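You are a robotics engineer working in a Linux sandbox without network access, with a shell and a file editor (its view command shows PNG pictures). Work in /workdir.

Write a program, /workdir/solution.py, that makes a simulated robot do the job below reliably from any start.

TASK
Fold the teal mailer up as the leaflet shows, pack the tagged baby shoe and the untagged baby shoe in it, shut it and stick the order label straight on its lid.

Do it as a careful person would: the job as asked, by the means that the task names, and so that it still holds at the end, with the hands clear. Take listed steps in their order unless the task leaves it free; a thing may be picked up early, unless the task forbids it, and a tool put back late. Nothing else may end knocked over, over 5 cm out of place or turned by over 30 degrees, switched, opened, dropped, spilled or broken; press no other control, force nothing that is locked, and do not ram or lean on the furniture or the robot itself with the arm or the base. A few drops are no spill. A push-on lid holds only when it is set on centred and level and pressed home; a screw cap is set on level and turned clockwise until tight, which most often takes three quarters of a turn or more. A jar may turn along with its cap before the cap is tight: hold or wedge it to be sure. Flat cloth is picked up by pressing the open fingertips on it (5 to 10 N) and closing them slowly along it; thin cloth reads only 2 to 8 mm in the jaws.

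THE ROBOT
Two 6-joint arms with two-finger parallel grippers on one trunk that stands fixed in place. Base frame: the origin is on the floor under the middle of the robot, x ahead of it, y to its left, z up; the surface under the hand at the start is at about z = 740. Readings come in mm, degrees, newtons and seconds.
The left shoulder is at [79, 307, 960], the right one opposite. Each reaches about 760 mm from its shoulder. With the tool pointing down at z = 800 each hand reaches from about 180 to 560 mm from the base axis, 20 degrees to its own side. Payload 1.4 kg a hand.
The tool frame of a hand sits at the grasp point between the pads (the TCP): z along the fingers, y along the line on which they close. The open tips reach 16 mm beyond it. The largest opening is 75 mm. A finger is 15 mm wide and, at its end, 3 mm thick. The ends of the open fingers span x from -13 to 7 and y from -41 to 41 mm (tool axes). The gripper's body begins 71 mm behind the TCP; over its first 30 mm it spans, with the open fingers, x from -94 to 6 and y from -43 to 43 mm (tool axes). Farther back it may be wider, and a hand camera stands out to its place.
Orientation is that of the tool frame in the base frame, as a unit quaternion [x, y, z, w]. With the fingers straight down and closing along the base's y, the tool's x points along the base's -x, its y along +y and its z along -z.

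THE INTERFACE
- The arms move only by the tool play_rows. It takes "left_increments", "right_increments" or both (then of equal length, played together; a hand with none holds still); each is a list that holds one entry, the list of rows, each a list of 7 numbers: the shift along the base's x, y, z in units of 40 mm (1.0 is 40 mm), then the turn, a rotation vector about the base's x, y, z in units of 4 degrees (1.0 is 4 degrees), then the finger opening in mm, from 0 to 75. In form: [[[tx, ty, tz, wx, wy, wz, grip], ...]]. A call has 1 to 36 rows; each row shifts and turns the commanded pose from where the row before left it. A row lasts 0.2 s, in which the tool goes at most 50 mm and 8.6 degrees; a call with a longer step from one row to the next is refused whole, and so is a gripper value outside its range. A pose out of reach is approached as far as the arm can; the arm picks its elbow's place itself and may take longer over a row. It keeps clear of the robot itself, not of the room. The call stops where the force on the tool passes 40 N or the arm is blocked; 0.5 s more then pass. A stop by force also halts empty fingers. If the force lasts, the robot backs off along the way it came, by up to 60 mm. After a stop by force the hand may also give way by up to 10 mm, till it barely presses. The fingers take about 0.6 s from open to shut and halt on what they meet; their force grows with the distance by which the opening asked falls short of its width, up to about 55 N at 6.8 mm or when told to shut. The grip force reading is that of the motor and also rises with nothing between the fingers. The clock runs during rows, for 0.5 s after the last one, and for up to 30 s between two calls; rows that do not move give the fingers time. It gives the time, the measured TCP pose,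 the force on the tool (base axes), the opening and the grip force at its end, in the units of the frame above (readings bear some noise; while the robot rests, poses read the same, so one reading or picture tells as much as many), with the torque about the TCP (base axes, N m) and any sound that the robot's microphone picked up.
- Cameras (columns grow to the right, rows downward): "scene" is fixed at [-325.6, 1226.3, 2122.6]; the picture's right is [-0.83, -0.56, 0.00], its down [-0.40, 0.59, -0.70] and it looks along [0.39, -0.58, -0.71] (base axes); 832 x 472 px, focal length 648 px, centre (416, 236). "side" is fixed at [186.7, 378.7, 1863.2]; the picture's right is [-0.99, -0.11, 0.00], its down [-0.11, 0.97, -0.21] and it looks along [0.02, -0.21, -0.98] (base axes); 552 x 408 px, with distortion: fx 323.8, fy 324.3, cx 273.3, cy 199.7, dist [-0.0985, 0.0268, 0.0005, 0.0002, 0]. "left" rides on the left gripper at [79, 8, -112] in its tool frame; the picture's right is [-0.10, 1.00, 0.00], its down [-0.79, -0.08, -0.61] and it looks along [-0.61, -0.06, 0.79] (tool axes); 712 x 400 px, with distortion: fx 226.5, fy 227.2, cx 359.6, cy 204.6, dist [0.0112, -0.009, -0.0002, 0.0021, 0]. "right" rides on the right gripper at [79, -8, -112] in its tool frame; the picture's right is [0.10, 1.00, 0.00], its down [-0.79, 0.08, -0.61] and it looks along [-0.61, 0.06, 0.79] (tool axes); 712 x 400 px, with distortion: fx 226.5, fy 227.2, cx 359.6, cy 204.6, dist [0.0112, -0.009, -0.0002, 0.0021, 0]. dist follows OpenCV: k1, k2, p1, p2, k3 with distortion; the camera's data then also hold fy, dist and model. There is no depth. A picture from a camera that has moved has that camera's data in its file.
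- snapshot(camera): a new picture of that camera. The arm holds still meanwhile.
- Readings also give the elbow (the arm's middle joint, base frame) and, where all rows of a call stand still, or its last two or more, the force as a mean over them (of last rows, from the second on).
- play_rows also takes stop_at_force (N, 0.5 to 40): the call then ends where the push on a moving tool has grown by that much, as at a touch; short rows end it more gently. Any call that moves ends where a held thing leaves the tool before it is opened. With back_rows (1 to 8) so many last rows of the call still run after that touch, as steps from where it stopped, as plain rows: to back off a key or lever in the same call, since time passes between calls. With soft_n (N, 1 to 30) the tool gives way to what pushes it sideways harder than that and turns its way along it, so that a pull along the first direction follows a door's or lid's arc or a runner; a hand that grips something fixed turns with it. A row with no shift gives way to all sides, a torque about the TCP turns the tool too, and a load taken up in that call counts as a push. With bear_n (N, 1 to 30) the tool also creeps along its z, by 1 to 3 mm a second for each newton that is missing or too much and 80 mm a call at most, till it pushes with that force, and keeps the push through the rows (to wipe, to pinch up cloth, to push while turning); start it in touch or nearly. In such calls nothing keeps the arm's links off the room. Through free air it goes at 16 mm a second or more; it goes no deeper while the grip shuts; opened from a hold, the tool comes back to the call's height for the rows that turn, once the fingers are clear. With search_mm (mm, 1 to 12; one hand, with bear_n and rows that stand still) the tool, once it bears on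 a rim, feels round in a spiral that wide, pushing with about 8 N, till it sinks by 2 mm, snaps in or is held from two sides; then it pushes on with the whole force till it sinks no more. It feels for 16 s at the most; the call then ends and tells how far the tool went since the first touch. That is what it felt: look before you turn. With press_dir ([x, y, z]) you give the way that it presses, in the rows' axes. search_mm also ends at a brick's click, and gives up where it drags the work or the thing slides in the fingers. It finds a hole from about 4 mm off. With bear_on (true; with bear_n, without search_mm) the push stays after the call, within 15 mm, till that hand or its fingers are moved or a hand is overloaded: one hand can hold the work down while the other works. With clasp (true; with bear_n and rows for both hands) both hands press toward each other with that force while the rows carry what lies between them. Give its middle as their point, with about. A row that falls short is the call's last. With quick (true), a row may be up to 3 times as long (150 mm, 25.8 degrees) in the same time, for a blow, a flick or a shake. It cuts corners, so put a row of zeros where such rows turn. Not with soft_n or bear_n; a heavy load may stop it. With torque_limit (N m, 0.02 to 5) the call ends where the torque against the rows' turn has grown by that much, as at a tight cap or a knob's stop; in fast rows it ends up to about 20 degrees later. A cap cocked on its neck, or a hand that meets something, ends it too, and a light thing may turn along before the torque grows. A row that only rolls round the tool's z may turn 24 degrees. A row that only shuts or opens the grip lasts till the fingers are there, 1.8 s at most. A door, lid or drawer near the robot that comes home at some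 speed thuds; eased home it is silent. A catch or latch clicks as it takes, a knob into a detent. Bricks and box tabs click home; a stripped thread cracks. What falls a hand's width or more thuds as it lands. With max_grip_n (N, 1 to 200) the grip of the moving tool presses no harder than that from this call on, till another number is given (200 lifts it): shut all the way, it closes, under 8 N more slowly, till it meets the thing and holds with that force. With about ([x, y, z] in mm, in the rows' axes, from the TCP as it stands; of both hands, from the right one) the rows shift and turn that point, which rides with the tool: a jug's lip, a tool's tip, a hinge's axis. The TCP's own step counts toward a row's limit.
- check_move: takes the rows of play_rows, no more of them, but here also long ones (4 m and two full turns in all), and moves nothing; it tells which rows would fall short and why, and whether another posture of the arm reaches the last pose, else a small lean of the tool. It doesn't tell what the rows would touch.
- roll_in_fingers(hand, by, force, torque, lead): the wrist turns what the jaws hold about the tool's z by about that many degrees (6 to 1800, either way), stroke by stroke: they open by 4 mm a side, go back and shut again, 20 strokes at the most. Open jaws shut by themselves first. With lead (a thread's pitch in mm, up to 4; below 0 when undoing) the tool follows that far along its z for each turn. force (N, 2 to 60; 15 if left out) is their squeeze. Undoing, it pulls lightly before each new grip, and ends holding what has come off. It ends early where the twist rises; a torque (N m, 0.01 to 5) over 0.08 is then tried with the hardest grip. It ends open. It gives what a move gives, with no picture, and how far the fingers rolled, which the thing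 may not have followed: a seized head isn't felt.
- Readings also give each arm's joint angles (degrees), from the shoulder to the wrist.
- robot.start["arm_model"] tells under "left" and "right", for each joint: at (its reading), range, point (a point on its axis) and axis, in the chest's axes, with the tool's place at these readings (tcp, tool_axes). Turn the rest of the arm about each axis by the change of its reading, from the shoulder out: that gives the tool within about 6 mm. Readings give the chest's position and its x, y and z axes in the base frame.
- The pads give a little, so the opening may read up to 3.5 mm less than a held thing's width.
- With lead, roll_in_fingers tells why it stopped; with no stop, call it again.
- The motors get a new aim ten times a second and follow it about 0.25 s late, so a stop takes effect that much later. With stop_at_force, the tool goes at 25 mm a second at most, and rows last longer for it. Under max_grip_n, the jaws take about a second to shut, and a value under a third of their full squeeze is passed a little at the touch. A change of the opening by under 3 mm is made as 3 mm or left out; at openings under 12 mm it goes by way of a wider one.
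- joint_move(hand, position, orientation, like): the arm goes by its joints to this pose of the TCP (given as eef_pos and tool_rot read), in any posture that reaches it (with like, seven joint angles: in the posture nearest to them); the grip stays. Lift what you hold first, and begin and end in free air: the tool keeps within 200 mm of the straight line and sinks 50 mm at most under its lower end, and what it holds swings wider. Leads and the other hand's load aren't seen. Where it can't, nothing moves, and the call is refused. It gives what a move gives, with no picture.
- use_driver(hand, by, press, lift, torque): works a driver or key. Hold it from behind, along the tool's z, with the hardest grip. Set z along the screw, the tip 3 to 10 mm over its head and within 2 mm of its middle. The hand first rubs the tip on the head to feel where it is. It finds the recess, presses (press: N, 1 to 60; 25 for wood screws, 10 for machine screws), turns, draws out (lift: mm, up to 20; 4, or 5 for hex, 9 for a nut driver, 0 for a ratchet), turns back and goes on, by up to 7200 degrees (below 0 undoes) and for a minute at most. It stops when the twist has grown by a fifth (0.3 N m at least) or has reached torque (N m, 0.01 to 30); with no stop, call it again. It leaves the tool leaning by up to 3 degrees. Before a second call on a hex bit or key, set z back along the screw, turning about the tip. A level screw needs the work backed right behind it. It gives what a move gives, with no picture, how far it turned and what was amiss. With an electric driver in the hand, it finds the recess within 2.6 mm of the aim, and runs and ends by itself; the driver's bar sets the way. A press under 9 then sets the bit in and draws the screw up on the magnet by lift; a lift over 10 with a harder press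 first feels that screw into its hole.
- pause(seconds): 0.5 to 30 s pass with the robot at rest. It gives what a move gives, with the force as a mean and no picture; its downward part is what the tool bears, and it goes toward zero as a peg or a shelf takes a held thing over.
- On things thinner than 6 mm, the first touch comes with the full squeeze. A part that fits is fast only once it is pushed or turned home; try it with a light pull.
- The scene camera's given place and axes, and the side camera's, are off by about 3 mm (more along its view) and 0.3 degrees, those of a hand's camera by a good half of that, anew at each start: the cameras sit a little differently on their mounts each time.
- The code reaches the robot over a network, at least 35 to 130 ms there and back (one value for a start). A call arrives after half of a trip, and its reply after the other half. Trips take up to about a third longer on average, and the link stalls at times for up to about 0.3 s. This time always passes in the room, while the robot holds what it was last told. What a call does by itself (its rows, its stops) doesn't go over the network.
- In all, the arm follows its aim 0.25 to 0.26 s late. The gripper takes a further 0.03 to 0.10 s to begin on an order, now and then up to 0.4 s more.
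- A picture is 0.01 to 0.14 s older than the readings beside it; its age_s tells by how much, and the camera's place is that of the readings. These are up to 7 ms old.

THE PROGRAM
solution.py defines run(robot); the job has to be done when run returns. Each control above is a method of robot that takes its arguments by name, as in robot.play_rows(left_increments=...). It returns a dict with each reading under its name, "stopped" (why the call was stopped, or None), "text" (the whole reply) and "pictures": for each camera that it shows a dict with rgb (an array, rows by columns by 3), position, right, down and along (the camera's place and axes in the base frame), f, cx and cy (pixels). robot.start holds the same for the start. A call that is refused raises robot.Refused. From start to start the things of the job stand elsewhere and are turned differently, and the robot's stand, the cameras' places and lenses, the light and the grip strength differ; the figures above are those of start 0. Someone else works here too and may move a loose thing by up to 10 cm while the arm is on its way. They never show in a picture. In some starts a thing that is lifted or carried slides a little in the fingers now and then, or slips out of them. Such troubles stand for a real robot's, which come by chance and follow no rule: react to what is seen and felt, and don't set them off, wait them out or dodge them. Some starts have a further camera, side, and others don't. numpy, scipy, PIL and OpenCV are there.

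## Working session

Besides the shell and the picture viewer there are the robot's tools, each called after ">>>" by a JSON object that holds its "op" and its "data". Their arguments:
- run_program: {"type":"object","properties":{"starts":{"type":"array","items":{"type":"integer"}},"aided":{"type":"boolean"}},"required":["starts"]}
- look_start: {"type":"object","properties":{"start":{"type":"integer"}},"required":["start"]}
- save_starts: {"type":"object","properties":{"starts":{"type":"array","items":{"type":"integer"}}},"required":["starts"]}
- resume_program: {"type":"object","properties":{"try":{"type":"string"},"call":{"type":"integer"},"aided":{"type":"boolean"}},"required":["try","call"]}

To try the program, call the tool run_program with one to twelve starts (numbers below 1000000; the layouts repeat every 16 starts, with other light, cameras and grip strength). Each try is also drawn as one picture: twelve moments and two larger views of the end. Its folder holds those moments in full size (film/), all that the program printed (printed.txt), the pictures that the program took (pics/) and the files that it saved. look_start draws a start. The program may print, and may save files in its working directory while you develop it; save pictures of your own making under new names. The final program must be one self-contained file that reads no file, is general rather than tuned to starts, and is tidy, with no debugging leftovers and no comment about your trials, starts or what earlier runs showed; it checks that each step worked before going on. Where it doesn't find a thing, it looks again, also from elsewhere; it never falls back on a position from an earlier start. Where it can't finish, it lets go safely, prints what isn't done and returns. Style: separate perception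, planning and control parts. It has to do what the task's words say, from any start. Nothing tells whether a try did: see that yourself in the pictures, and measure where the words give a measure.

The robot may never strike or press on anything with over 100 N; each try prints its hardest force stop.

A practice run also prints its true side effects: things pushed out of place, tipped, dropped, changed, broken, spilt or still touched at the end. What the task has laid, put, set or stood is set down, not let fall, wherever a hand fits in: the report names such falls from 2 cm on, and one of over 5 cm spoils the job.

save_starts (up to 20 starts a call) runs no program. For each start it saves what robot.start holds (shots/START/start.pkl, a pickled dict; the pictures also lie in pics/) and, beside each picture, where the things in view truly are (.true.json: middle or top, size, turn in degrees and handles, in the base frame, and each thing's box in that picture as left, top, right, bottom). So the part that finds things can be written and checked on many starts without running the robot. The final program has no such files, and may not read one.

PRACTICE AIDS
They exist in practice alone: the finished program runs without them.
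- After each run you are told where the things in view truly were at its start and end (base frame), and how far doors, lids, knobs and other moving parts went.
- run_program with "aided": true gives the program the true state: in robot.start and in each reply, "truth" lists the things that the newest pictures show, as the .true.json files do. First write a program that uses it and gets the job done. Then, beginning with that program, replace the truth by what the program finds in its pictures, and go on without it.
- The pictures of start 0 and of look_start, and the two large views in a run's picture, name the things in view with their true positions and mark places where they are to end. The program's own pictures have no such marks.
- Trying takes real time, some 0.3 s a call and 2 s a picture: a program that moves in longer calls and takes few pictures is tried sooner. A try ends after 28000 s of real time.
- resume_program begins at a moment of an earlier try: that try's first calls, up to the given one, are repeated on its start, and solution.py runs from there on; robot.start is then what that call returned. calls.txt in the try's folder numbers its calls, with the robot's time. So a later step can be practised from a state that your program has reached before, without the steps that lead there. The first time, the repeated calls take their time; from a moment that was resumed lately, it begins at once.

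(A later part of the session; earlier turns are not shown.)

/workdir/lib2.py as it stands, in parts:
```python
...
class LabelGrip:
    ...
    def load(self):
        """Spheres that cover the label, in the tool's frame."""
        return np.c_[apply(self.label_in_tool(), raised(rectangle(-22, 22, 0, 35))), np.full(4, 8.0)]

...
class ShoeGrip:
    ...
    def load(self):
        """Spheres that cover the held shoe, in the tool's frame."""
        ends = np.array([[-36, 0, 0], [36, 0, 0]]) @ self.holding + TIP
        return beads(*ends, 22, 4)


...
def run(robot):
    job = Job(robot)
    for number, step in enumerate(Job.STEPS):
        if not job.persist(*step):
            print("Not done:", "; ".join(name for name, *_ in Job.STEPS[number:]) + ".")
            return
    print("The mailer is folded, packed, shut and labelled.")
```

>>> {"op": "run_program", "data": {"starts": [0,16,9,4,13,10,2], "aided": true}}

```text
start 0: the program ran to its end; ended at 0 s after 0 calls; force stops 0; side effects: none; picture: runs/085_start0/film.png
truly, at the start (base frame, mm): teal mailer middle [402.0, 170.0, 741.0], turned -19.0 degrees; tagged baby shoe middle [294.0, 445.0, 761.0], turned -178.0 degrees; teal mailer inside top [403.0, 174.0, 742.0], turned -19.0 degrees; untagged baby shoe middle [370.0, 556.0, 761.0], turned -126.0 degrees; order label middle [259.0, -203.0, 815.0], turned -98.0 degrees; teal mailer left front ear middle [268.0, 121.0, 741.0], turned to -0.0 degrees (shut 90.0, open 0.0); teal mailer left lid wing middle [367.0, 376.0, 741.0], turned to 0.0 degrees (shut 90.0, open 0.0); teal mailer front wall middle [373.0, 84.0, 741.0], turned to 0.0 degrees (shut 90.0, open 0.0); teal mailer left back ear middle [326.0, 291.0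, 741.0], turned to 0.0 degrees (shut 90.0, open 0.0); teal mailer left outer wall middle [293.0, 207.0, 741.0], turned to 0.0 degrees (shut 90.0, open 0.0); teal mailer left wall top middle [264.0, 217.0, 741.0], turned to 0.0 degrees (shut 90.0, open 0.0); teal mailer left inner wall middle [234.0, 227.0, 741.0], turned to 0.0 degrees (shut 90.0, open 0.0); teal mailer lid middle [461.0, 341.0, 741.0], turned to 0.0 degrees (shut 90.0, open 0.0); teal mailer right front ear middle [478.0, 50.0, 741.0], turned to -0.0 degrees (shut 90.0, open 0.0); teal mailer tuck flap middle [489.0, 423.0, 741.0], turned to -0.0 degrees (shut 90.0, open 0.0); teal mailer back wall middle [432.0, 256.0, 741.0], turned to -0.0 degrees (shut 90.0, open 0.0)
truly, at the end (base frame, mm): teal mailer middle [402.0, 170.0, 741.0], turned -19.0 degrees; tagged baby shoe middle [294.0, 445.0, 761.0], turned -178.0 degrees; teal mailer inside top [403.0, 174.0, 742.0], turned -19.0 degrees; untagged baby shoe middle [370.0, 556.0, 761.0], turned -126.0 degrees; order label middle [259.0, -203.0, 815.0], turned -98.0 degrees; teal mailer left front ear middle [268.0, 121.0, 741.0], turned to -0.0 degrees (shut 90.0, open 0.0); teal mailer left lid wing middle [367.0, 376.0, 741.0], turned to 0.0 degrees (shut 90.0, open 0.0); teal mailer front wall middle [373.0, 84.0, 741.0], turned to 0.0 degrees (shut 90.0, open 0.0); teal mailer left back ear middle [326.0, 291.0, 741.0], turned to 0.0 degrees (shut 90.0, open 0.0); teal mailer left outer wall middle [293.0, 207.0, 741.0], turned to 0.0 degrees (shut 90.0, open 0.0); teal mailer left wall top middle [264.0, 217.0, 741.0], turned to 0.0 degrees (shut 90.0, open 0.0); teal mailer left inner wall middle [234.0, 227.0, 741.0], turned to 0.0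 degrees (shut 90.0, open 0.0); teal mailer lid middle [461.0, 341.0, 741.0], turned to 0.0 degrees (shut 90.0, open 0.0); teal mailer right front ear middle [478.0, 50.0, 741.0], turned to -0.0 degrees (shut 90.0, open 0.0); teal mailer tuck flap middle [489.0, 423.0, 741.0], turned to -0.0 degrees (shut 90.0, open 0.0); teal mailer back wall middle [432.0, 256.0, 741.0], turned to -0.0 degrees (shut 90.0, open 0.0)
truly, parts that move: teal mailer left front ear turns from 90 (shut) to 0 (open) degrees: -0 at the start, -0 to -0 on the way, -0 at the end; teal mailer left lid wing turns from 90 (shut) to 0 (open) degrees: 0 at the start, 0 to 0 on the way, 0 at the end; teal mailer front wall turns from 90 (shut) to 0 (open) degrees: 0 at the start, 0 to 0 on the way, 0 at the end; teal mailer left back ear turns from 90 (shut) to 0 (open) degrees: 0 at the start, 0 to 0 on the way, 0 at the end; teal mailer left outer wall turns from 90 (shut) to 0 (open) degrees: 0 at the start, 0 to 0 on the way, 0 at the end; teal mailer left wall top turns from 90 (shut) to 0 (open) degrees: 0 at the start, 0 to 0 on the way, 0 at the end; teal mailer left inner wall turns from 90 (shut) to 0 (open) degrees: 0 at the start, 0 to 0 on the way, 0 at the end; teal mailer lid turns from 90 (shut) to 0 (open) degrees: 0 at the start, 0 to 0 on the way, 0 at the end

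start 16: the program ran to its end; ended at 0 s after 0 calls; force stops 0; side effects: none; picture: runs/085_start16/film.png
truly, at the start (base frame, mm): teal mailer middle [402.0, 170.0, 741.0], turned -19.0 degrees; tagged baby shoe middle [294.0, 445.0, 761.0], turned -178.0 degrees; teal mailer inside top [403.0, 174.0, 742.0], turned -19.0 degrees; untagged baby shoe middle [370.0, 556.0, 761.0], turned -126.0 degrees; order label middle [259.0, -203.0, 815.0], turned -98.0 degrees; teal mailer left front ear middle [268.0, 121.0, 741.0], turned to -0.0 degrees (shut 90.0, open 0.0); teal mailer left back ear middle [326.0, 291.0, 741.0], turned to 0.0 degrees (shut 90.0, open 0.0); teal mailer front wall middle [373.0, 84.0, 741.0], turned to 0.0 degrees (shut 90.0, open 0.0); teal mailer left inner wall middle [234.0, 227.0, 741.0], turned to 0.0 degrees (shut 90.0, open 0.0); teal mailer left lid wing middle [367.0, 376.0, 741.0], turned to 0.0 degrees (shut 90.0, open 0.0); teal mailer left wall top middle [264.0, 217.0, 741.0], turned to 0.0 degrees (shut 90.0, open 0.0); teal mailer left outer wall middle [293.0, 207.0, 741.0], turned to 0.0 degrees (shut 90.0, open 0.0); teal mailer back wall middle [432.0, 256.0, 741.0], turned to -0.0 degrees (shut 90.0, open 0.0); teal mailer right front ear middle [478.0, 50.0, 741.0], turned to -0.0 degrees (shut 90.0, open 0.0); teal mailer lid middle [461.0, 341.0, 741.0], turned to 0.0 degrees (shut 90.0, open 0.0); label feeder middle [299.0, -209.0, 777.0], turned -98.0 degrees
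truly, at the end (base frame, mm): teal mailer middle [402.0, 170.0, 741.0], turned -19.0 degrees; tagged baby shoe middle [294.0, 445.0, 761.0], turned -178.0 degrees; teal mailer inside top [403.0, 174.0, 742.0], turned -19.0 degrees; untagged baby shoe middle [370.0, 556.0, 761.0], turned -126.0 degrees; order label middle [259.0, -203.0, 815.0], turned -98.0 degrees; teal mailer left front ear middle [268.0, 121.0, 741.0], turned to -0.0 degrees (shut 90.0, open 0.0); teal mailer left back ear middle [326.0, 291.0, 741.0], turned to 0.0 degrees (shut 90.0, open 0.0); teal mailer front wall middle [373.0, 84.0, 741.0], turned to 0.0 degrees (shut 90.0, open 0.0); teal mailer left inner wall middle [234.0, 227.0, 741.0], turned to 0.0 degrees (shut 90.0, open 0.0); teal mailer left lid wing middle [367.0, 376.0, 741.0], turned to 0.0 degrees (shut 90.0, open 0.0); teal mailer left wall top middle [264.0, 217.0, 741.0], turned to 0.0 degrees (shut 90.0, open 0.0); teal mailer left outer wall middle [293.0, 207.0, 741.0], turned to 0.0 degrees (shut 90.0, open 0.0); teal mailer back wall middle [432.0, 256.0, 741.0], turned to -0.0 degrees (shut 90.0, open 0.0); teal mailer right front ear middle [478.0, 50.0, 741.0], turned to -0.0 degrees (shut 90.0, open 0.0); teal mailer lid middle [461.0, 341.0, 741.0], turned to 0.0 degrees (shut 90.0, open 0.0); label feeder middle [299.0, -209.0, 777.0], turned -98.0 degrees
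truly, parts that move: teal mailer left front ear turns from 90 (shut) to 0 (open) degrees: -0 at the start, -0 to -0 on the way, -0 at the end; teal mailer left back ear turns from 90 (shut) to 0 (open) degrees: 0 at the start, 0 to 0 on the way, 0 at the end; teal mailer front wall turns from 90 (shut) to 0 (open) degrees: 0 at the start, 0 to 0 on the way, 0 at the end; teal mailer left inner wall turns from 90 (shut) to 0 (open) degrees: 0 at the start, 0 to 0 on the way, 0 at the end; teal mailer left lid wing turns from 90 (shut) to 0 (open) degrees: 0 at the start, 0 to 0 on the way, 0 at the end; teal mailer left wall top turns from 90 (shut) to 0 (open) degrees: 0 at the start, 0 to 0 on the way, 0 at the end; teal mailer left outer wall turns from 90 (shut) to 0 (open) degrees: 0 at the start, 0 to 0 on the way, 0 at the end; teal mailer back wall turns from 90 (shut) to 0 (open) degrees: -0 at the start, -0 to -0 on the way, -0 at the end

start 9: the program ran to its end; ended at 0 s after 0 calls; force stops 0; side effects: none; picture: runs/085_start9/film.png
truly, at the start (base frame, mm): teal mailer middle [259.0, 150.0, 741.0], turned -111.0 degrees; tagged baby shoe middle [368.0, 392.0, 761.0], turned -10.0 degrees; teal mailer inside top [262.0, 148.0, 742.0], turned -111.0 degrees; untagged baby shoe middle [471.0, 497.0, 761.0], turned 13.0 degrees; order label middle [281.0, -271.0, 815.0], turned -53.0 degrees; teal mailer right back ear middle [302.0, 14.0, 741.0], turned to 0.0 degrees (shut 90.0, open 0.0); teal mailer right wall top middle [205.0, 14.0, 741.0], turned to 0.0 degrees (shut 90.0, open 0.0); teal mailer right outer wall middle [217.0, 43.0, 741.0], turned to 0.0 degrees (shut 90.0, open 0.0); teal mailer right inner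 wall middle [194.0, -15.0, 741.0], turned to 0.0 degrees (shut 90.0, open 0.0); teal mailer right lid wing middle [393.0, -10.0, 741.0], turned to 0.0 degrees (shut 90.0, open 0.0); teal mailer back wall middle [344.0, 117.0, 741.0], turned to -0.0 degrees (shut 90.0, open 0.0); teal mailer right front ear middle [135.0, 79.0, 741.0], turned to -0.0 degrees (shut 90.0, open 0.0); teal mailer left wall top middle [312.0, 286.0, 741.0], turned to 0.0 degrees (shut 90.0, open 0.0); teal mailer left inner wall middle [323.0, 315.0, 741.0], turned to 0.0 degrees (shut 90.0, open 0.0); teal mailer left outer wall middle [301.0, 257.0, 741.0], turned to 0.0 degrees (shut 90.0, open 0.0); teal mailer lid middle [427.0, 84.0, 741.0], turned to 0.0 degrees (shut 90.0, open 0.0)
truly, at the end (base frame, mm): teal mailer middle [259.0, 150.0, 741.0], turned -111.0 degrees; tagged baby shoe middle [368.0, 392.0, 761.0], turned -10.0 degrees; teal mailer inside top [262.0, 148.0, 742.0], turned -111.0 degrees; untagged baby shoe middle [471.0, 497.0, 761.0], turned 13.0 degrees; order label middle [281.0, -271.0, 815.0], turned -53.0 degrees; teal mailer right back ear middle [302.0, 14.0, 741.0], turned to 0.0 degrees (shut 90.0, open 0.0); teal mailer right wall top middle [205.0, 14.0, 741.0], turned to 0.0 degrees (shut 90.0, open 0.0); teal mailer right outer wall middle [217.0, 43.0, 741.0], turned to 0.0 degrees (shut 90.0, open 0.0); teal mailer right inner wall middle [194.0, -15.0, 741.0], turned to 0.0 degrees (shut 90.0, open 0.0); teal mailer right lid wing middle [393.0, -10.0, 741.0], turned to 0.0 degrees (shut 90.0, open 0.0); teal mailer back wall middle [344.0, 117.0, 741.0], turned to -0.0 degrees (shut 90.0, open 0.0); teal mailer right front ear middle [135.0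, 79.0, 741.0], turned to -0.0 degrees (shut 90.0, open 0.0); teal mailer left wall top middle [312.0, 286.0, 741.0], turned to 0.0 degrees (shut 90.0, open 0.0); teal mailer left inner wall middle [323.0, 315.0, 741.0], turned to 0.0 degrees (shut 90.0, open 0.0); teal mailer left outer wall middle [301.0, 257.0, 741.0], turned to 0.0 degrees (shut 90.0, open 0.0); teal mailer lid middle [427.0, 84.0, 741.0], turned to 0.0 degrees (shut 90.0, open 0.0)
truly, parts that move: teal mailer right back ear turns from 90 (shut) to 0 (open) degrees: 0 at the start, 0 to 0 on the way, 0 at the end; teal mailer right wall top turns from 90 (shut) to 0 (open) degrees: 0 at the start, 0 to 0 on the way, 0 at the end; teal mailer right outer wall turns from 90 (shut) to 0 (open) degrees: 0 at the start, 0 to 0 on the way, 0 at the end; teal mailer right inner wall turns from 90 (shut) to 0 (open) degrees: 0 at the start, 0 to 0 on the way, 0 at the end; teal mailer right lid wing turns from 90 (shut) to 0 (open) degrees: 0 at the start, 0 to 0 on the way, 0 at the end; teal mailer back wall turns from 90 (shut) to 0 (open) degrees: -0 at the start, -0 to -0 on the way, -0 at the end; teal mailer right front ear turns from 90 (shut) to 0 (open) degrees: -0 at the start, -0 to -0 on the way, -0 at the end; teal mailer left wall top turns from 90 (shut) to 0 (open) degrees: 0 at the start, 0 to 0 on the way, 0 at the end

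start 4: the program ran to its end; ended at 0 s after 0 calls; force stops 0; side effects: none; picture: runs/085_start4/film.png
truly, at the start (base frame, mm): teal mailer middle [338.0, -56.0, 741.0], turned 8.0 degrees; tagged baby shoe middle [474.0, 389.0, 761.0], turned 174.0 degrees; teal mailer inside top [338.0, -53.0, 742.0], turned 8.0 degrees; untagged baby shoe middle [341.0, 383.0, 761.0], turned -139.0 degrees; order label middle [294.0, -413.0, 815.0], turned -64.0 degrees; teal mailer front wall middle [351.0, -146.0, 741.0], turned to 0.0 degrees (shut 90.0, open 0.0); teal mailer left outer wall middle [224.0, -73.0, 741.0], turned to -0.0 degrees (shut 90.0, open 0.0); teal mailer left front ear middle [241.0, -161.0, 741.0], turned to -0.0 degrees (shut 90.0, open 0.0); teal mailer back wall middle [325.0, 34.0, 741.0], turned to -0.0 degrees (shut 90.0, open 0.0); teal mailer lid middle [313.0, 123.0, 741.0], turned to 0.0 degrees (shut 90.0, open 0.0); teal mailer left wall top middle [193.0, -77.0, 741.0], turned to 0.0 degrees (shut 90.0, open 0.0); teal mailer tuck flap middle [301.0, 208.0, 741.0], turned to -0.0 degrees (shut 90.0, open 0.0); teal mailer right outer wall middle [452.0, -40.0, 741.0], turned to 0.0 degrees (shut 90.0, open 0.0); teal mailer right front ear middle [461.0, -130.0, 741.0], turned to -0.0 degrees (shut 90.0, open 0.0); teal mailer left back ear middle [216.0, 17.0, 741.0], turned to 0.0 degrees (shut 90.0, open 0.0); teal mailer left lid wing middle [214.0, 111.0, 741.0], turned to 0.0 degrees (shut 90.0, open 0.0)
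truly, at the end (base frame, mm): teal mailer middle [338.0, -56.0, 741.0], turned 8.0 degrees; tagged baby shoe middle [474.0, 389.0, 761.0], turned 174.0 degrees; teal mailer inside top [338.0, -53.0, 742.0], turned 8.0 degrees; untagged baby shoe middle [341.0, 383.0, 761.0], turned -139.0 degrees; order label middle [294.0, -413.0, 815.0], turned -64.0 degrees; teal mailer front wall middle [351.0, -146.0, 741.0], turned to 0.0 degrees (shut 90.0, open 0.0); teal mailer left outer wall middle [224.0, -73.0, 741.0], turned to -0.0 degrees (shut 90.0, open 0.0); teal mailer left front ear middle [241.0, -161.0, 741.0], turned to -0.0 degrees (shut 90.0, open 0.0); teal mailer back wall middle [325.0, 34.0, 741.0], turned to -0.0 degrees (shut 90.0, open 0.0); teal mailer lid middle [313.0, 123.0, 741.0], turned to 0.0 degrees (shut 90.0, open 0.0); teal mailer left wall top middle [193.0, -77.0, 741.0], turned to 0.0 degrees (shut 90.0, open 0.0); teal mailer tuck flap middle [301.0, 208.0, 741.0], turned to -0.0 degrees (shut 90.0, open 0.0); teal mailer right outer wall middle [452.0, -40.0, 741.0], turned to 0.0 degrees (shut 90.0, open 0.0); teal mailer right front ear middle [461.0, -130.0, 741.0], turned to -0.0 degrees (shut 90.0, open 0.0); teal mailer left back ear middle [216.0, 17.0, 741.0], turned to 0.0 degrees (shut 90.0, open 0.0); teal mailer left lid wing middle [214.0, 111.0, 741.0], turned to 0.0 degrees (shut 90.0, open 0.0)
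truly, parts that move: teal mailer front wall turns from 90 (shut) to 0 (open) degrees: 0 at the start, 0 to 0 on the way, 0 at the end; teal mailer left outer wall turns from 90 (shut) to 0 (open) degrees: -0 at the start, -0 to -0 on the way, -0 at the end; teal mailer left front ear turns from 90 (shut) to 0 (open) degrees: -0 at the start, -0 to -0 on the way, -0 at the end; teal mailer back wall turns from 90 (shut) to 0 (open) degrees: -0 at the start, -0 to -0 on the way, -0 at the end; teal mailer lid turns from 90 (shut) to 0 (open) degrees: 0 at the start, 0 to 0 on the way, 0 at the end; teal mailer left wall top turns from 90 (shut) to 0 (open) degrees: 0 at the start, 0 to 0 on the way, 0 at the end; teal mailer tuck flap turns from 90 (shut) to 0 (open) degrees: -0 at the start, -0 to -0 on the way, -0 at the end; teal mailer right outer wall turns from 90 (shut) to 0 (open) degrees: 0 at the start, 0 to 0 on the way, 0 at the end

start 13: the program ran to its end; ended at 0 s after 0 calls; force stops 0; side effects: none; picture: runs/085_start13/film.png
truly, at the start (base frame, mm): teal mailer middle [394.0, 202.0, 741.0], turned -177.0 degrees; tagged baby shoe middle [618.0, 363.0, 761.0], turned -1.0 degrees; teal mailer inside top [395.0, 198.0, 742.0], turned -177.0 degrees; untagged baby shoe middle [416.0, 485.0, 761.0], turned -101.0 degrees; order label middle [423.0, -174.0, 815.0], turned -67.0 degrees; teal mailer right lid wing middle [306.0, 13.0, 741.0], turned to 0.0 degrees (shut 90.0, open 0.0); teal mailer right front ear middle [278.0, 285.0, 741.0], turned to -0.0 degrees (shut 90.0, open 0.0); teal mailer right back ear middle [289.0, 106.0, 741.0], turned to 0.0 degrees (shut 90.0, open 0.0); teal mailer front wall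 middle [389.0, 293.0, 741.0], turned to 0.0 degrees (shut 90.0, open 0.0); teal mailer right outer wall middle [280.0, 195.0, 741.0], turned to -0.0 degrees (shut 90.0, open 0.0); teal mailer right wall top middle [248.0, 194.0, 741.0], turned to 0.0 degrees (shut 90.0, open 0.0); teal mailer lid middle [405.0, 22.0, 741.0], turned to 0.0 degrees (shut 90.0, open 0.0); teal mailer right inner wall middle [218.0, 192.0, 741.0], turned to 0.0 degrees (shut 90.0, open 0.0); teal mailer back wall middle [400.0, 111.0, 741.0], turned to -0.0 degrees (shut 90.0, open 0.0); teal mailer tuck flap middle [410.0, -65.0, 741.0], turned to -0.0 degrees (shut 90.0, open 0.0); teal mailer left front ear middle [500.0, 298.0, 741.0], turned to -0.0 degrees (shut 90.0, open 0.0)
truly, at the end (base frame, mm): teal mailer middle [394.0, 202.0, 741.0], turned -177.0 degrees; tagged baby shoe middle [618.0, 363.0, 761.0], turned -1.0 degrees; teal mailer inside top [395.0, 198.0, 742.0], turned -177.0 degrees; untagged baby shoe middle [416.0, 485.0, 761.0], turned -101.0 degrees; order label middle [423.0, -174.0, 815.0], turned -67.0 degrees; teal mailer right lid wing middle [306.0, 13.0, 741.0], turned to 0.0 degrees (shut 90.0, open 0.0); teal mailer right front ear middle [278.0, 285.0, 741.0], turned to -0.0 degrees (shut 90.0, open 0.0); teal mailer right back ear middle [289.0, 106.0, 741.0], turned to 0.0 degrees (shut 90.0, open 0.0); teal mailer front wall middle [389.0, 293.0, 741.0], turned to 0.0 degrees (shut 90.0, open 0.0); teal mailer right outer wall middle [280.0, 195.0, 741.0], turned to -0.0 degrees (shut 90.0, open 0.0); teal mailer right wall top middle [248.0, 194.0, 741.0], turned to 0.0 degrees (shut 90.0, open 0.0); teal mailer lid middle [405.0, 22.0, 741.0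], turned to 0.0 degrees (shut 90.0, open 0.0); teal mailer right inner wall middle [218.0, 192.0, 741.0], turned to 0.0 degrees (shut 90.0, open 0.0); teal mailer back wall middle [400.0, 111.0, 741.0], turned to -0.0 degrees (shut 90.0, open 0.0); teal mailer tuck flap middle [410.0, -65.0, 741.0], turned to -0.0 degrees (shut 90.0, open 0.0); teal mailer left front ear middle [500.0, 298.0, 741.0], turned to -0.0 degrees (shut 90.0, open 0.0)
truly, parts that move: teal mailer right lid wing turns from 90 (shut) to 0 (open) degrees: 0 at the start, 0 to 0 on the way, 0 at the end; teal mailer right front ear turns from 90 (shut) to 0 (open) degrees: -0 at the start, -0 to -0 on the way, -0 at the end; teal mailer right back ear turns from 90 (shut) to 0 (open) degrees: 0 at the start, 0 to 0 on the way, 0 at the end; teal mailer front wall turns from 90 (shut) to 0 (open) degrees: 0 at the start, 0 to 0 on the way, 0 at the end; teal mailer right outer wall turns from 90 (shut) to 0 (open) degrees: -0 at the start, -0 to -0 on the way, -0 at the end; teal mailer right wall top turns from 90 (shut) to 0 (open) degrees: 0 at the start, 0 to 0 on the way, 0 at the end; teal mailer lid turns from 90 (shut) to 0 (open) degrees: 0 at the start, 0 to 0 on the way, 0 at the end; teal mailer right inner wall turns from 90 (shut) to 0 (open) degrees: 0 at the start, 0 to 0 on the way, 0 at the end

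start 10: the program ran to its end; ended at 0 s after 0 calls; force stops 0; side effects: none; picture: runs/085_start10/film.png
truly, at the start (base frame, mm): teal mailer middle [299.0, 138.0, 741.0], turned -88.0 degrees; tagged baby shoe middle [383.0, 406.0, 761.0], turned 150.0 degrees; teal mailer inside top [303.0, 138.0, 742.0], turned -88.0 degrees; untagged baby shoe middle [241.0, 445.0, 761.0], turned -88.0 degrees; order label middle [451.0, -165.0, 815.0], turned -117.0 degrees; teal mailer right outer wall middle [303.0, 23.0, 741.0], turned to 0.0 degrees (shut 90.0, open 0.0); teal mailer right wall top middle [305.0, -8.0, 741.0], turned to 0.0 degrees (shut 90.0, open 0.0); teal mailer right front ear middle [214.0, 24.0, 741.0], turned to -0.0 degrees (shut 90.0, open 0.0); teal mailer right inner wall middle [306.0, -39.0, 741.0], turned to 0.0 degrees (shut 90.0, open 0.0); teal mailer right back ear middle [393.0, 30.0, 741.0], turned to 0.0 degrees (shut 90.0, open 0.0); teal mailer front wall middle [209.0, 134.0, 741.0], turned to 0.0 degrees (shut 90.0, open 0.0); teal mailer left inner wall middle [293.0, 315.0, 741.0], turned to 0.0 degrees (shut 90.0, open 0.0); teal mailer left wall top middle [294.0, 284.0, 741.0], turned to 0.0 degrees (shut 90.0, open 0.0); teal mailer back wall middle [390.0, 141.0, 741.0], turned to -0.0 degrees (shut 90.0, open 0.0); teal mailer left outer wall middle [295.0, 253.0, 741.0], turned to 0.0 degrees (shut 90.0, open 0.0); teal mailer left back ear middle [384.0, 252.0, 741.0], turned to 0.0 degrees (shut 90.0, open 0.0)
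truly, at the end (base frame, mm): teal mailer middle [299.0, 138.0, 741.0], turned -88.0 degrees; tagged baby shoe middle [383.0, 406.0, 761.0], turned 150.0 degrees; teal mailer inside top [303.0, 138.0, 742.0], turned -88.0 degrees; untagged baby shoe middle [241.0, 445.0, 761.0], turned -88.0 degrees; order label middle [451.0, -165.0, 815.0], turned -117.0 degrees; teal mailer right outer wall middle [303.0, 23.0, 741.0], turned to 0.0 degrees (shut 90.0, open 0.0); teal mailer right wall top middle [305.0, -8.0, 741.0], turned to 0.0 degrees (shut 90.0, open 0.0); teal mailer right front ear middle [214.0, 24.0, 741.0], turned to -0.0 degrees (shut 90.0, open 0.0); teal mailer right inner wall middle [306.0, -39.0, 741.0], turned to 0.0 degrees (shut 90.0, open 0.0); teal mailer right back ear middle [393.0, 30.0, 741.0], turned to 0.0 degrees (shut 90.0, open 0.0); teal mailer front wall middle [209.0, 134.0, 741.0], turned to 0.0 degrees (shut 90.0, open 0.0); teal mailer left inner wall middle [293.0, 315.0, 741.0], turned to 0.0 degrees (shut 90.0, open 0.0); teal mailer left wall top middle [294.0, 284.0, 741.0], turned to 0.0 degrees (shut 90.0, open 0.0); teal mailer back wall middle [390.0, 141.0, 741.0], turned to -0.0 degrees (shut 90.0, open 0.0); teal mailer left outer wall middle [295.0, 253.0, 741.0], turned to 0.0 degrees (shut 90.0, open 0.0); teal mailer left back ear middle [384.0, 252.0, 741.0], turned to 0.0 degrees (shut 90.0, open 0.0)
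truly, parts that move: teal mailer right outer wall turns from 90 (shut) to 0 (open) degrees: 0 at the start, 0 to 0 on the way, 0 at the end; teal mailer right wall top turns from 90 (shut) to 0 (open) degrees: 0 at the start, 0 to 0 on the way, 0 at the end; teal mailer right front ear turns from 90 (shut) to 0 (open) degrees: -0 at the start, -0 to -0 on the way, -0 at the end; teal mailer right inner wall turns from 90 (shut) to 0 (open) degrees: 0 at the start, 0 to 0 on the way, 0 at the end; teal mailer right back ear turns from 90 (shut) to 0 (open) degrees: 0 at the start, 0 to 0 on the way, 0 at the end; teal mailer front wall turns from 90 (shut) to 0 (open) degrees: 0 at the start, 0 to 0 on the way, 0 at the end; teal mailer left inner wall turns from 90 (shut) to 0 (open) degrees: 0 at the start, 0 to 0 on the way, 0 at the end; teal mailer left wall top turns from 90 (shut) to 0 (open) degrees: 0 at the start, 0 to 0 on the way, 0 at the end

start 2: the program ran to its end; ended at 0 s after 0 calls; force stops 0; side effects: none; picture: runs/085_start2/film.png
truly, at the start (base frame, mm): teal mailer middle [313.0, 7.0, 741.0], turned -89.0 degrees; tagged baby shoe middle [459.0, 234.0, 761.0], turned 157.0 degrees; teal mailer inside top [317.0, 7.0, 742.0], turned -89.0 degrees; untagged baby shoe middle [320.0, 363.0, 761.0], turned -68.0 degrees; order label middle [468.0, -314.0, 815.0], turned -97.0 degrees; teal mailer left inner wall middle [310.0, 184.0, 741.0], turned to 0.0 degrees (shut 90.0, open 0.0); teal mailer front wall middle [223.0, 5.0, 741.0], turned to 0.0 degrees (shut 90.0, open 0.0); teal mailer right front ear middle [226.0, -106.0, 741.0], turned to -0.0 degrees (shut 90.0, open 0.0); teal mailer right outer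 wall middle [316.0, -108.0, 741.0], turned to 0.0 degrees (shut 90.0, open 0.0); teal mailer left wall top middle [310.0, 153.0, 741.0], turned to 0.0 degrees (shut 90.0, open 0.0); teal mailer right wall top middle [316.0, -140.0, 741.0], turned to 0.0 degrees (shut 90.0, open 0.0); teal mailer left outer wall middle [311.0, 122.0, 741.0], turned to 0.0 degrees (shut 90.0, open 0.0); teal mailer right inner wall middle [317.0, -171.0, 741.0], turned to 0.0 degrees (shut 90.0, open 0.0); teal mailer back wall middle [404.0, 8.0, 741.0], turned to -0.0 degrees (shut 90.0, open 0.0); teal mailer right back ear middle [405.0, -103.0, 741.0], turned to 0.0 degrees (shut 90.0, open 0.0); teal mailer left back ear middle [401.0, 119.0, 741.0], turned to 0.0 degrees (shut 90.0, open 0.0)
truly, at the end (base frame, mm): teal mailer middle [313.0, 7.0, 741.0], turned -89.0 degrees; tagged baby shoe middle [459.0, 234.0, 761.0], turned 157.0 degrees; teal mailer inside top [317.0, 7.0, 742.0], turned -89.0 degrees; untagged baby shoe middle [320.0, 363.0, 761.0], turned -68.0 degrees; order label middle [468.0, -314.0, 815.0], turned -97.0 degrees; teal mailer left inner wall middle [310.0, 184.0, 741.0], turned to 0.0 degrees (shut 90.0, open 0.0); teal mailer front wall middle [223.0, 5.0, 741.0], turned to 0.0 degrees (shut 90.0, open 0.0); teal mailer right front ear middle [226.0, -106.0, 741.0], turned to -0.0 degrees (shut 90.0, open 0.0); teal mailer right outer wall middle [316.0, -108.0, 741.0], turned to 0.0 degrees (shut 90.0, open 0.0); teal mailer left wall top middle [310.0, 153.0, 741.0], turned to 0.0 degrees (shut 90.0, open 0.0); teal mailer right wall top middle [316.0, -140.0, 741.0], turned to 0.0 degrees (shut 90.0, open 0.0); teal mailer left outer wall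 middle [311.0, 122.0, 741.0], turned to 0.0 degrees (shut 90.0, open 0.0); teal mailer right inner wall middle [317.0, -171.0, 741.0], turned to 0.0 degrees (shut 90.0, open 0.0); teal mailer back wall middle [404.0, 8.0, 741.0], turned to -0.0 degrees (shut 90.0, open 0.0); teal mailer right back ear middle [405.0, -103.0, 741.0], turned to 0.0 degrees (shut 90.0, open 0.0); teal mailer left back ear middle [401.0, 119.0, 741.0], turned to 0.0 degrees (shut 90.0, open 0.0)
truly, parts that move: teal mailer left inner wall turns from 90 (shut) to 0 (open) degrees: 0 at the start, 0 to 0 on the way, 0 at the end; teal mailer front wall turns from 90 (shut) to 0 (open) degrees: 0 at the start, 0 to 0 on the way, 0 at the end; teal mailer right front ear turns from 90 (shut) to 0 (open) degrees: -0 at the start, -0 to -0 on the way, -0 at the end; teal mailer right outer wall turns from 90 (shut) to 0 (open) degrees: 0 at the start, 0 to 0 on the way, 0 at the end; teal mailer left wall top turns from 90 (shut) to 0 (open) degrees: 0 at the start, 0 to 0 on the way, 0 at the end; teal mailer right wall top turns from 90 (shut) to 0 (open) degrees: 0 at the start, 0 to 0 on the way, 0 at the end; teal mailer left outer wall turns from 90 (shut) to 0 (open) degrees: 0 at the start, 0 to 0 on the way, 0 at the end; teal mailer right inner wall turns from 90 (shut) to 0 (open) degrees: 0 at the start, 0 to 0 on the way, 0 at the end
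```

```bash
cd /workdir; cat runs/085_start0/log.txt; cat runs/085_start0/printed.txt | tail
```

```text
Traceback (most recent call last):
  File "/workdir/harness.py", line 148, in drive
    checkpoint(job,number)
    ~~~~~~~~~~^^^^^^^^^^^^
  File "/workdir/harness.py", line 118, in checkpoint
    if number>Job.STEPS.index(next(s for s in Job.STEPS if s[0]=='fold the front wall')): d['sessions']=[]
                              ~~~~^^^^^^^^^^^^^^^^^^^^^^^^^^^^^^^^^^^^^^^^^^^^^^^^^^^^^
StopIteration

END call 0 t=0 cpu=0
```

```bash
cd /workdir; sed -i "s/if number>Job.STEPS.index(next(s for s in Job.STEPS if s\[0\]=='fold the front wall')): d/if number>6: d/" harness.py; cat > smoke.py <<'E'
import sys,os;sys.path.insert(0,'/workdir');os.makedirs('/tmp/smoke',exist_ok=True)
from util import load
import solution
st=load(0);os.chdir('/tmp/smoke')
class R:
    Refused=RuntimeError;start=st
    def play_rows(s,**k): print('reached play_rows');os._exit(0)
    def snapshot(s,camera): return st
solution.run(R());os.system('cat log.txt')
E
python3 smoke.py; python3 -m pyflakes solution.py lib2.py 2>&1 | grep -v "import \*\|may be undefined" | head
```

```text
python3.13: No module named pyflakes
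```

```bash
cd /workdir; python3 -u smoke.py
```

```text
reached play_rows
```

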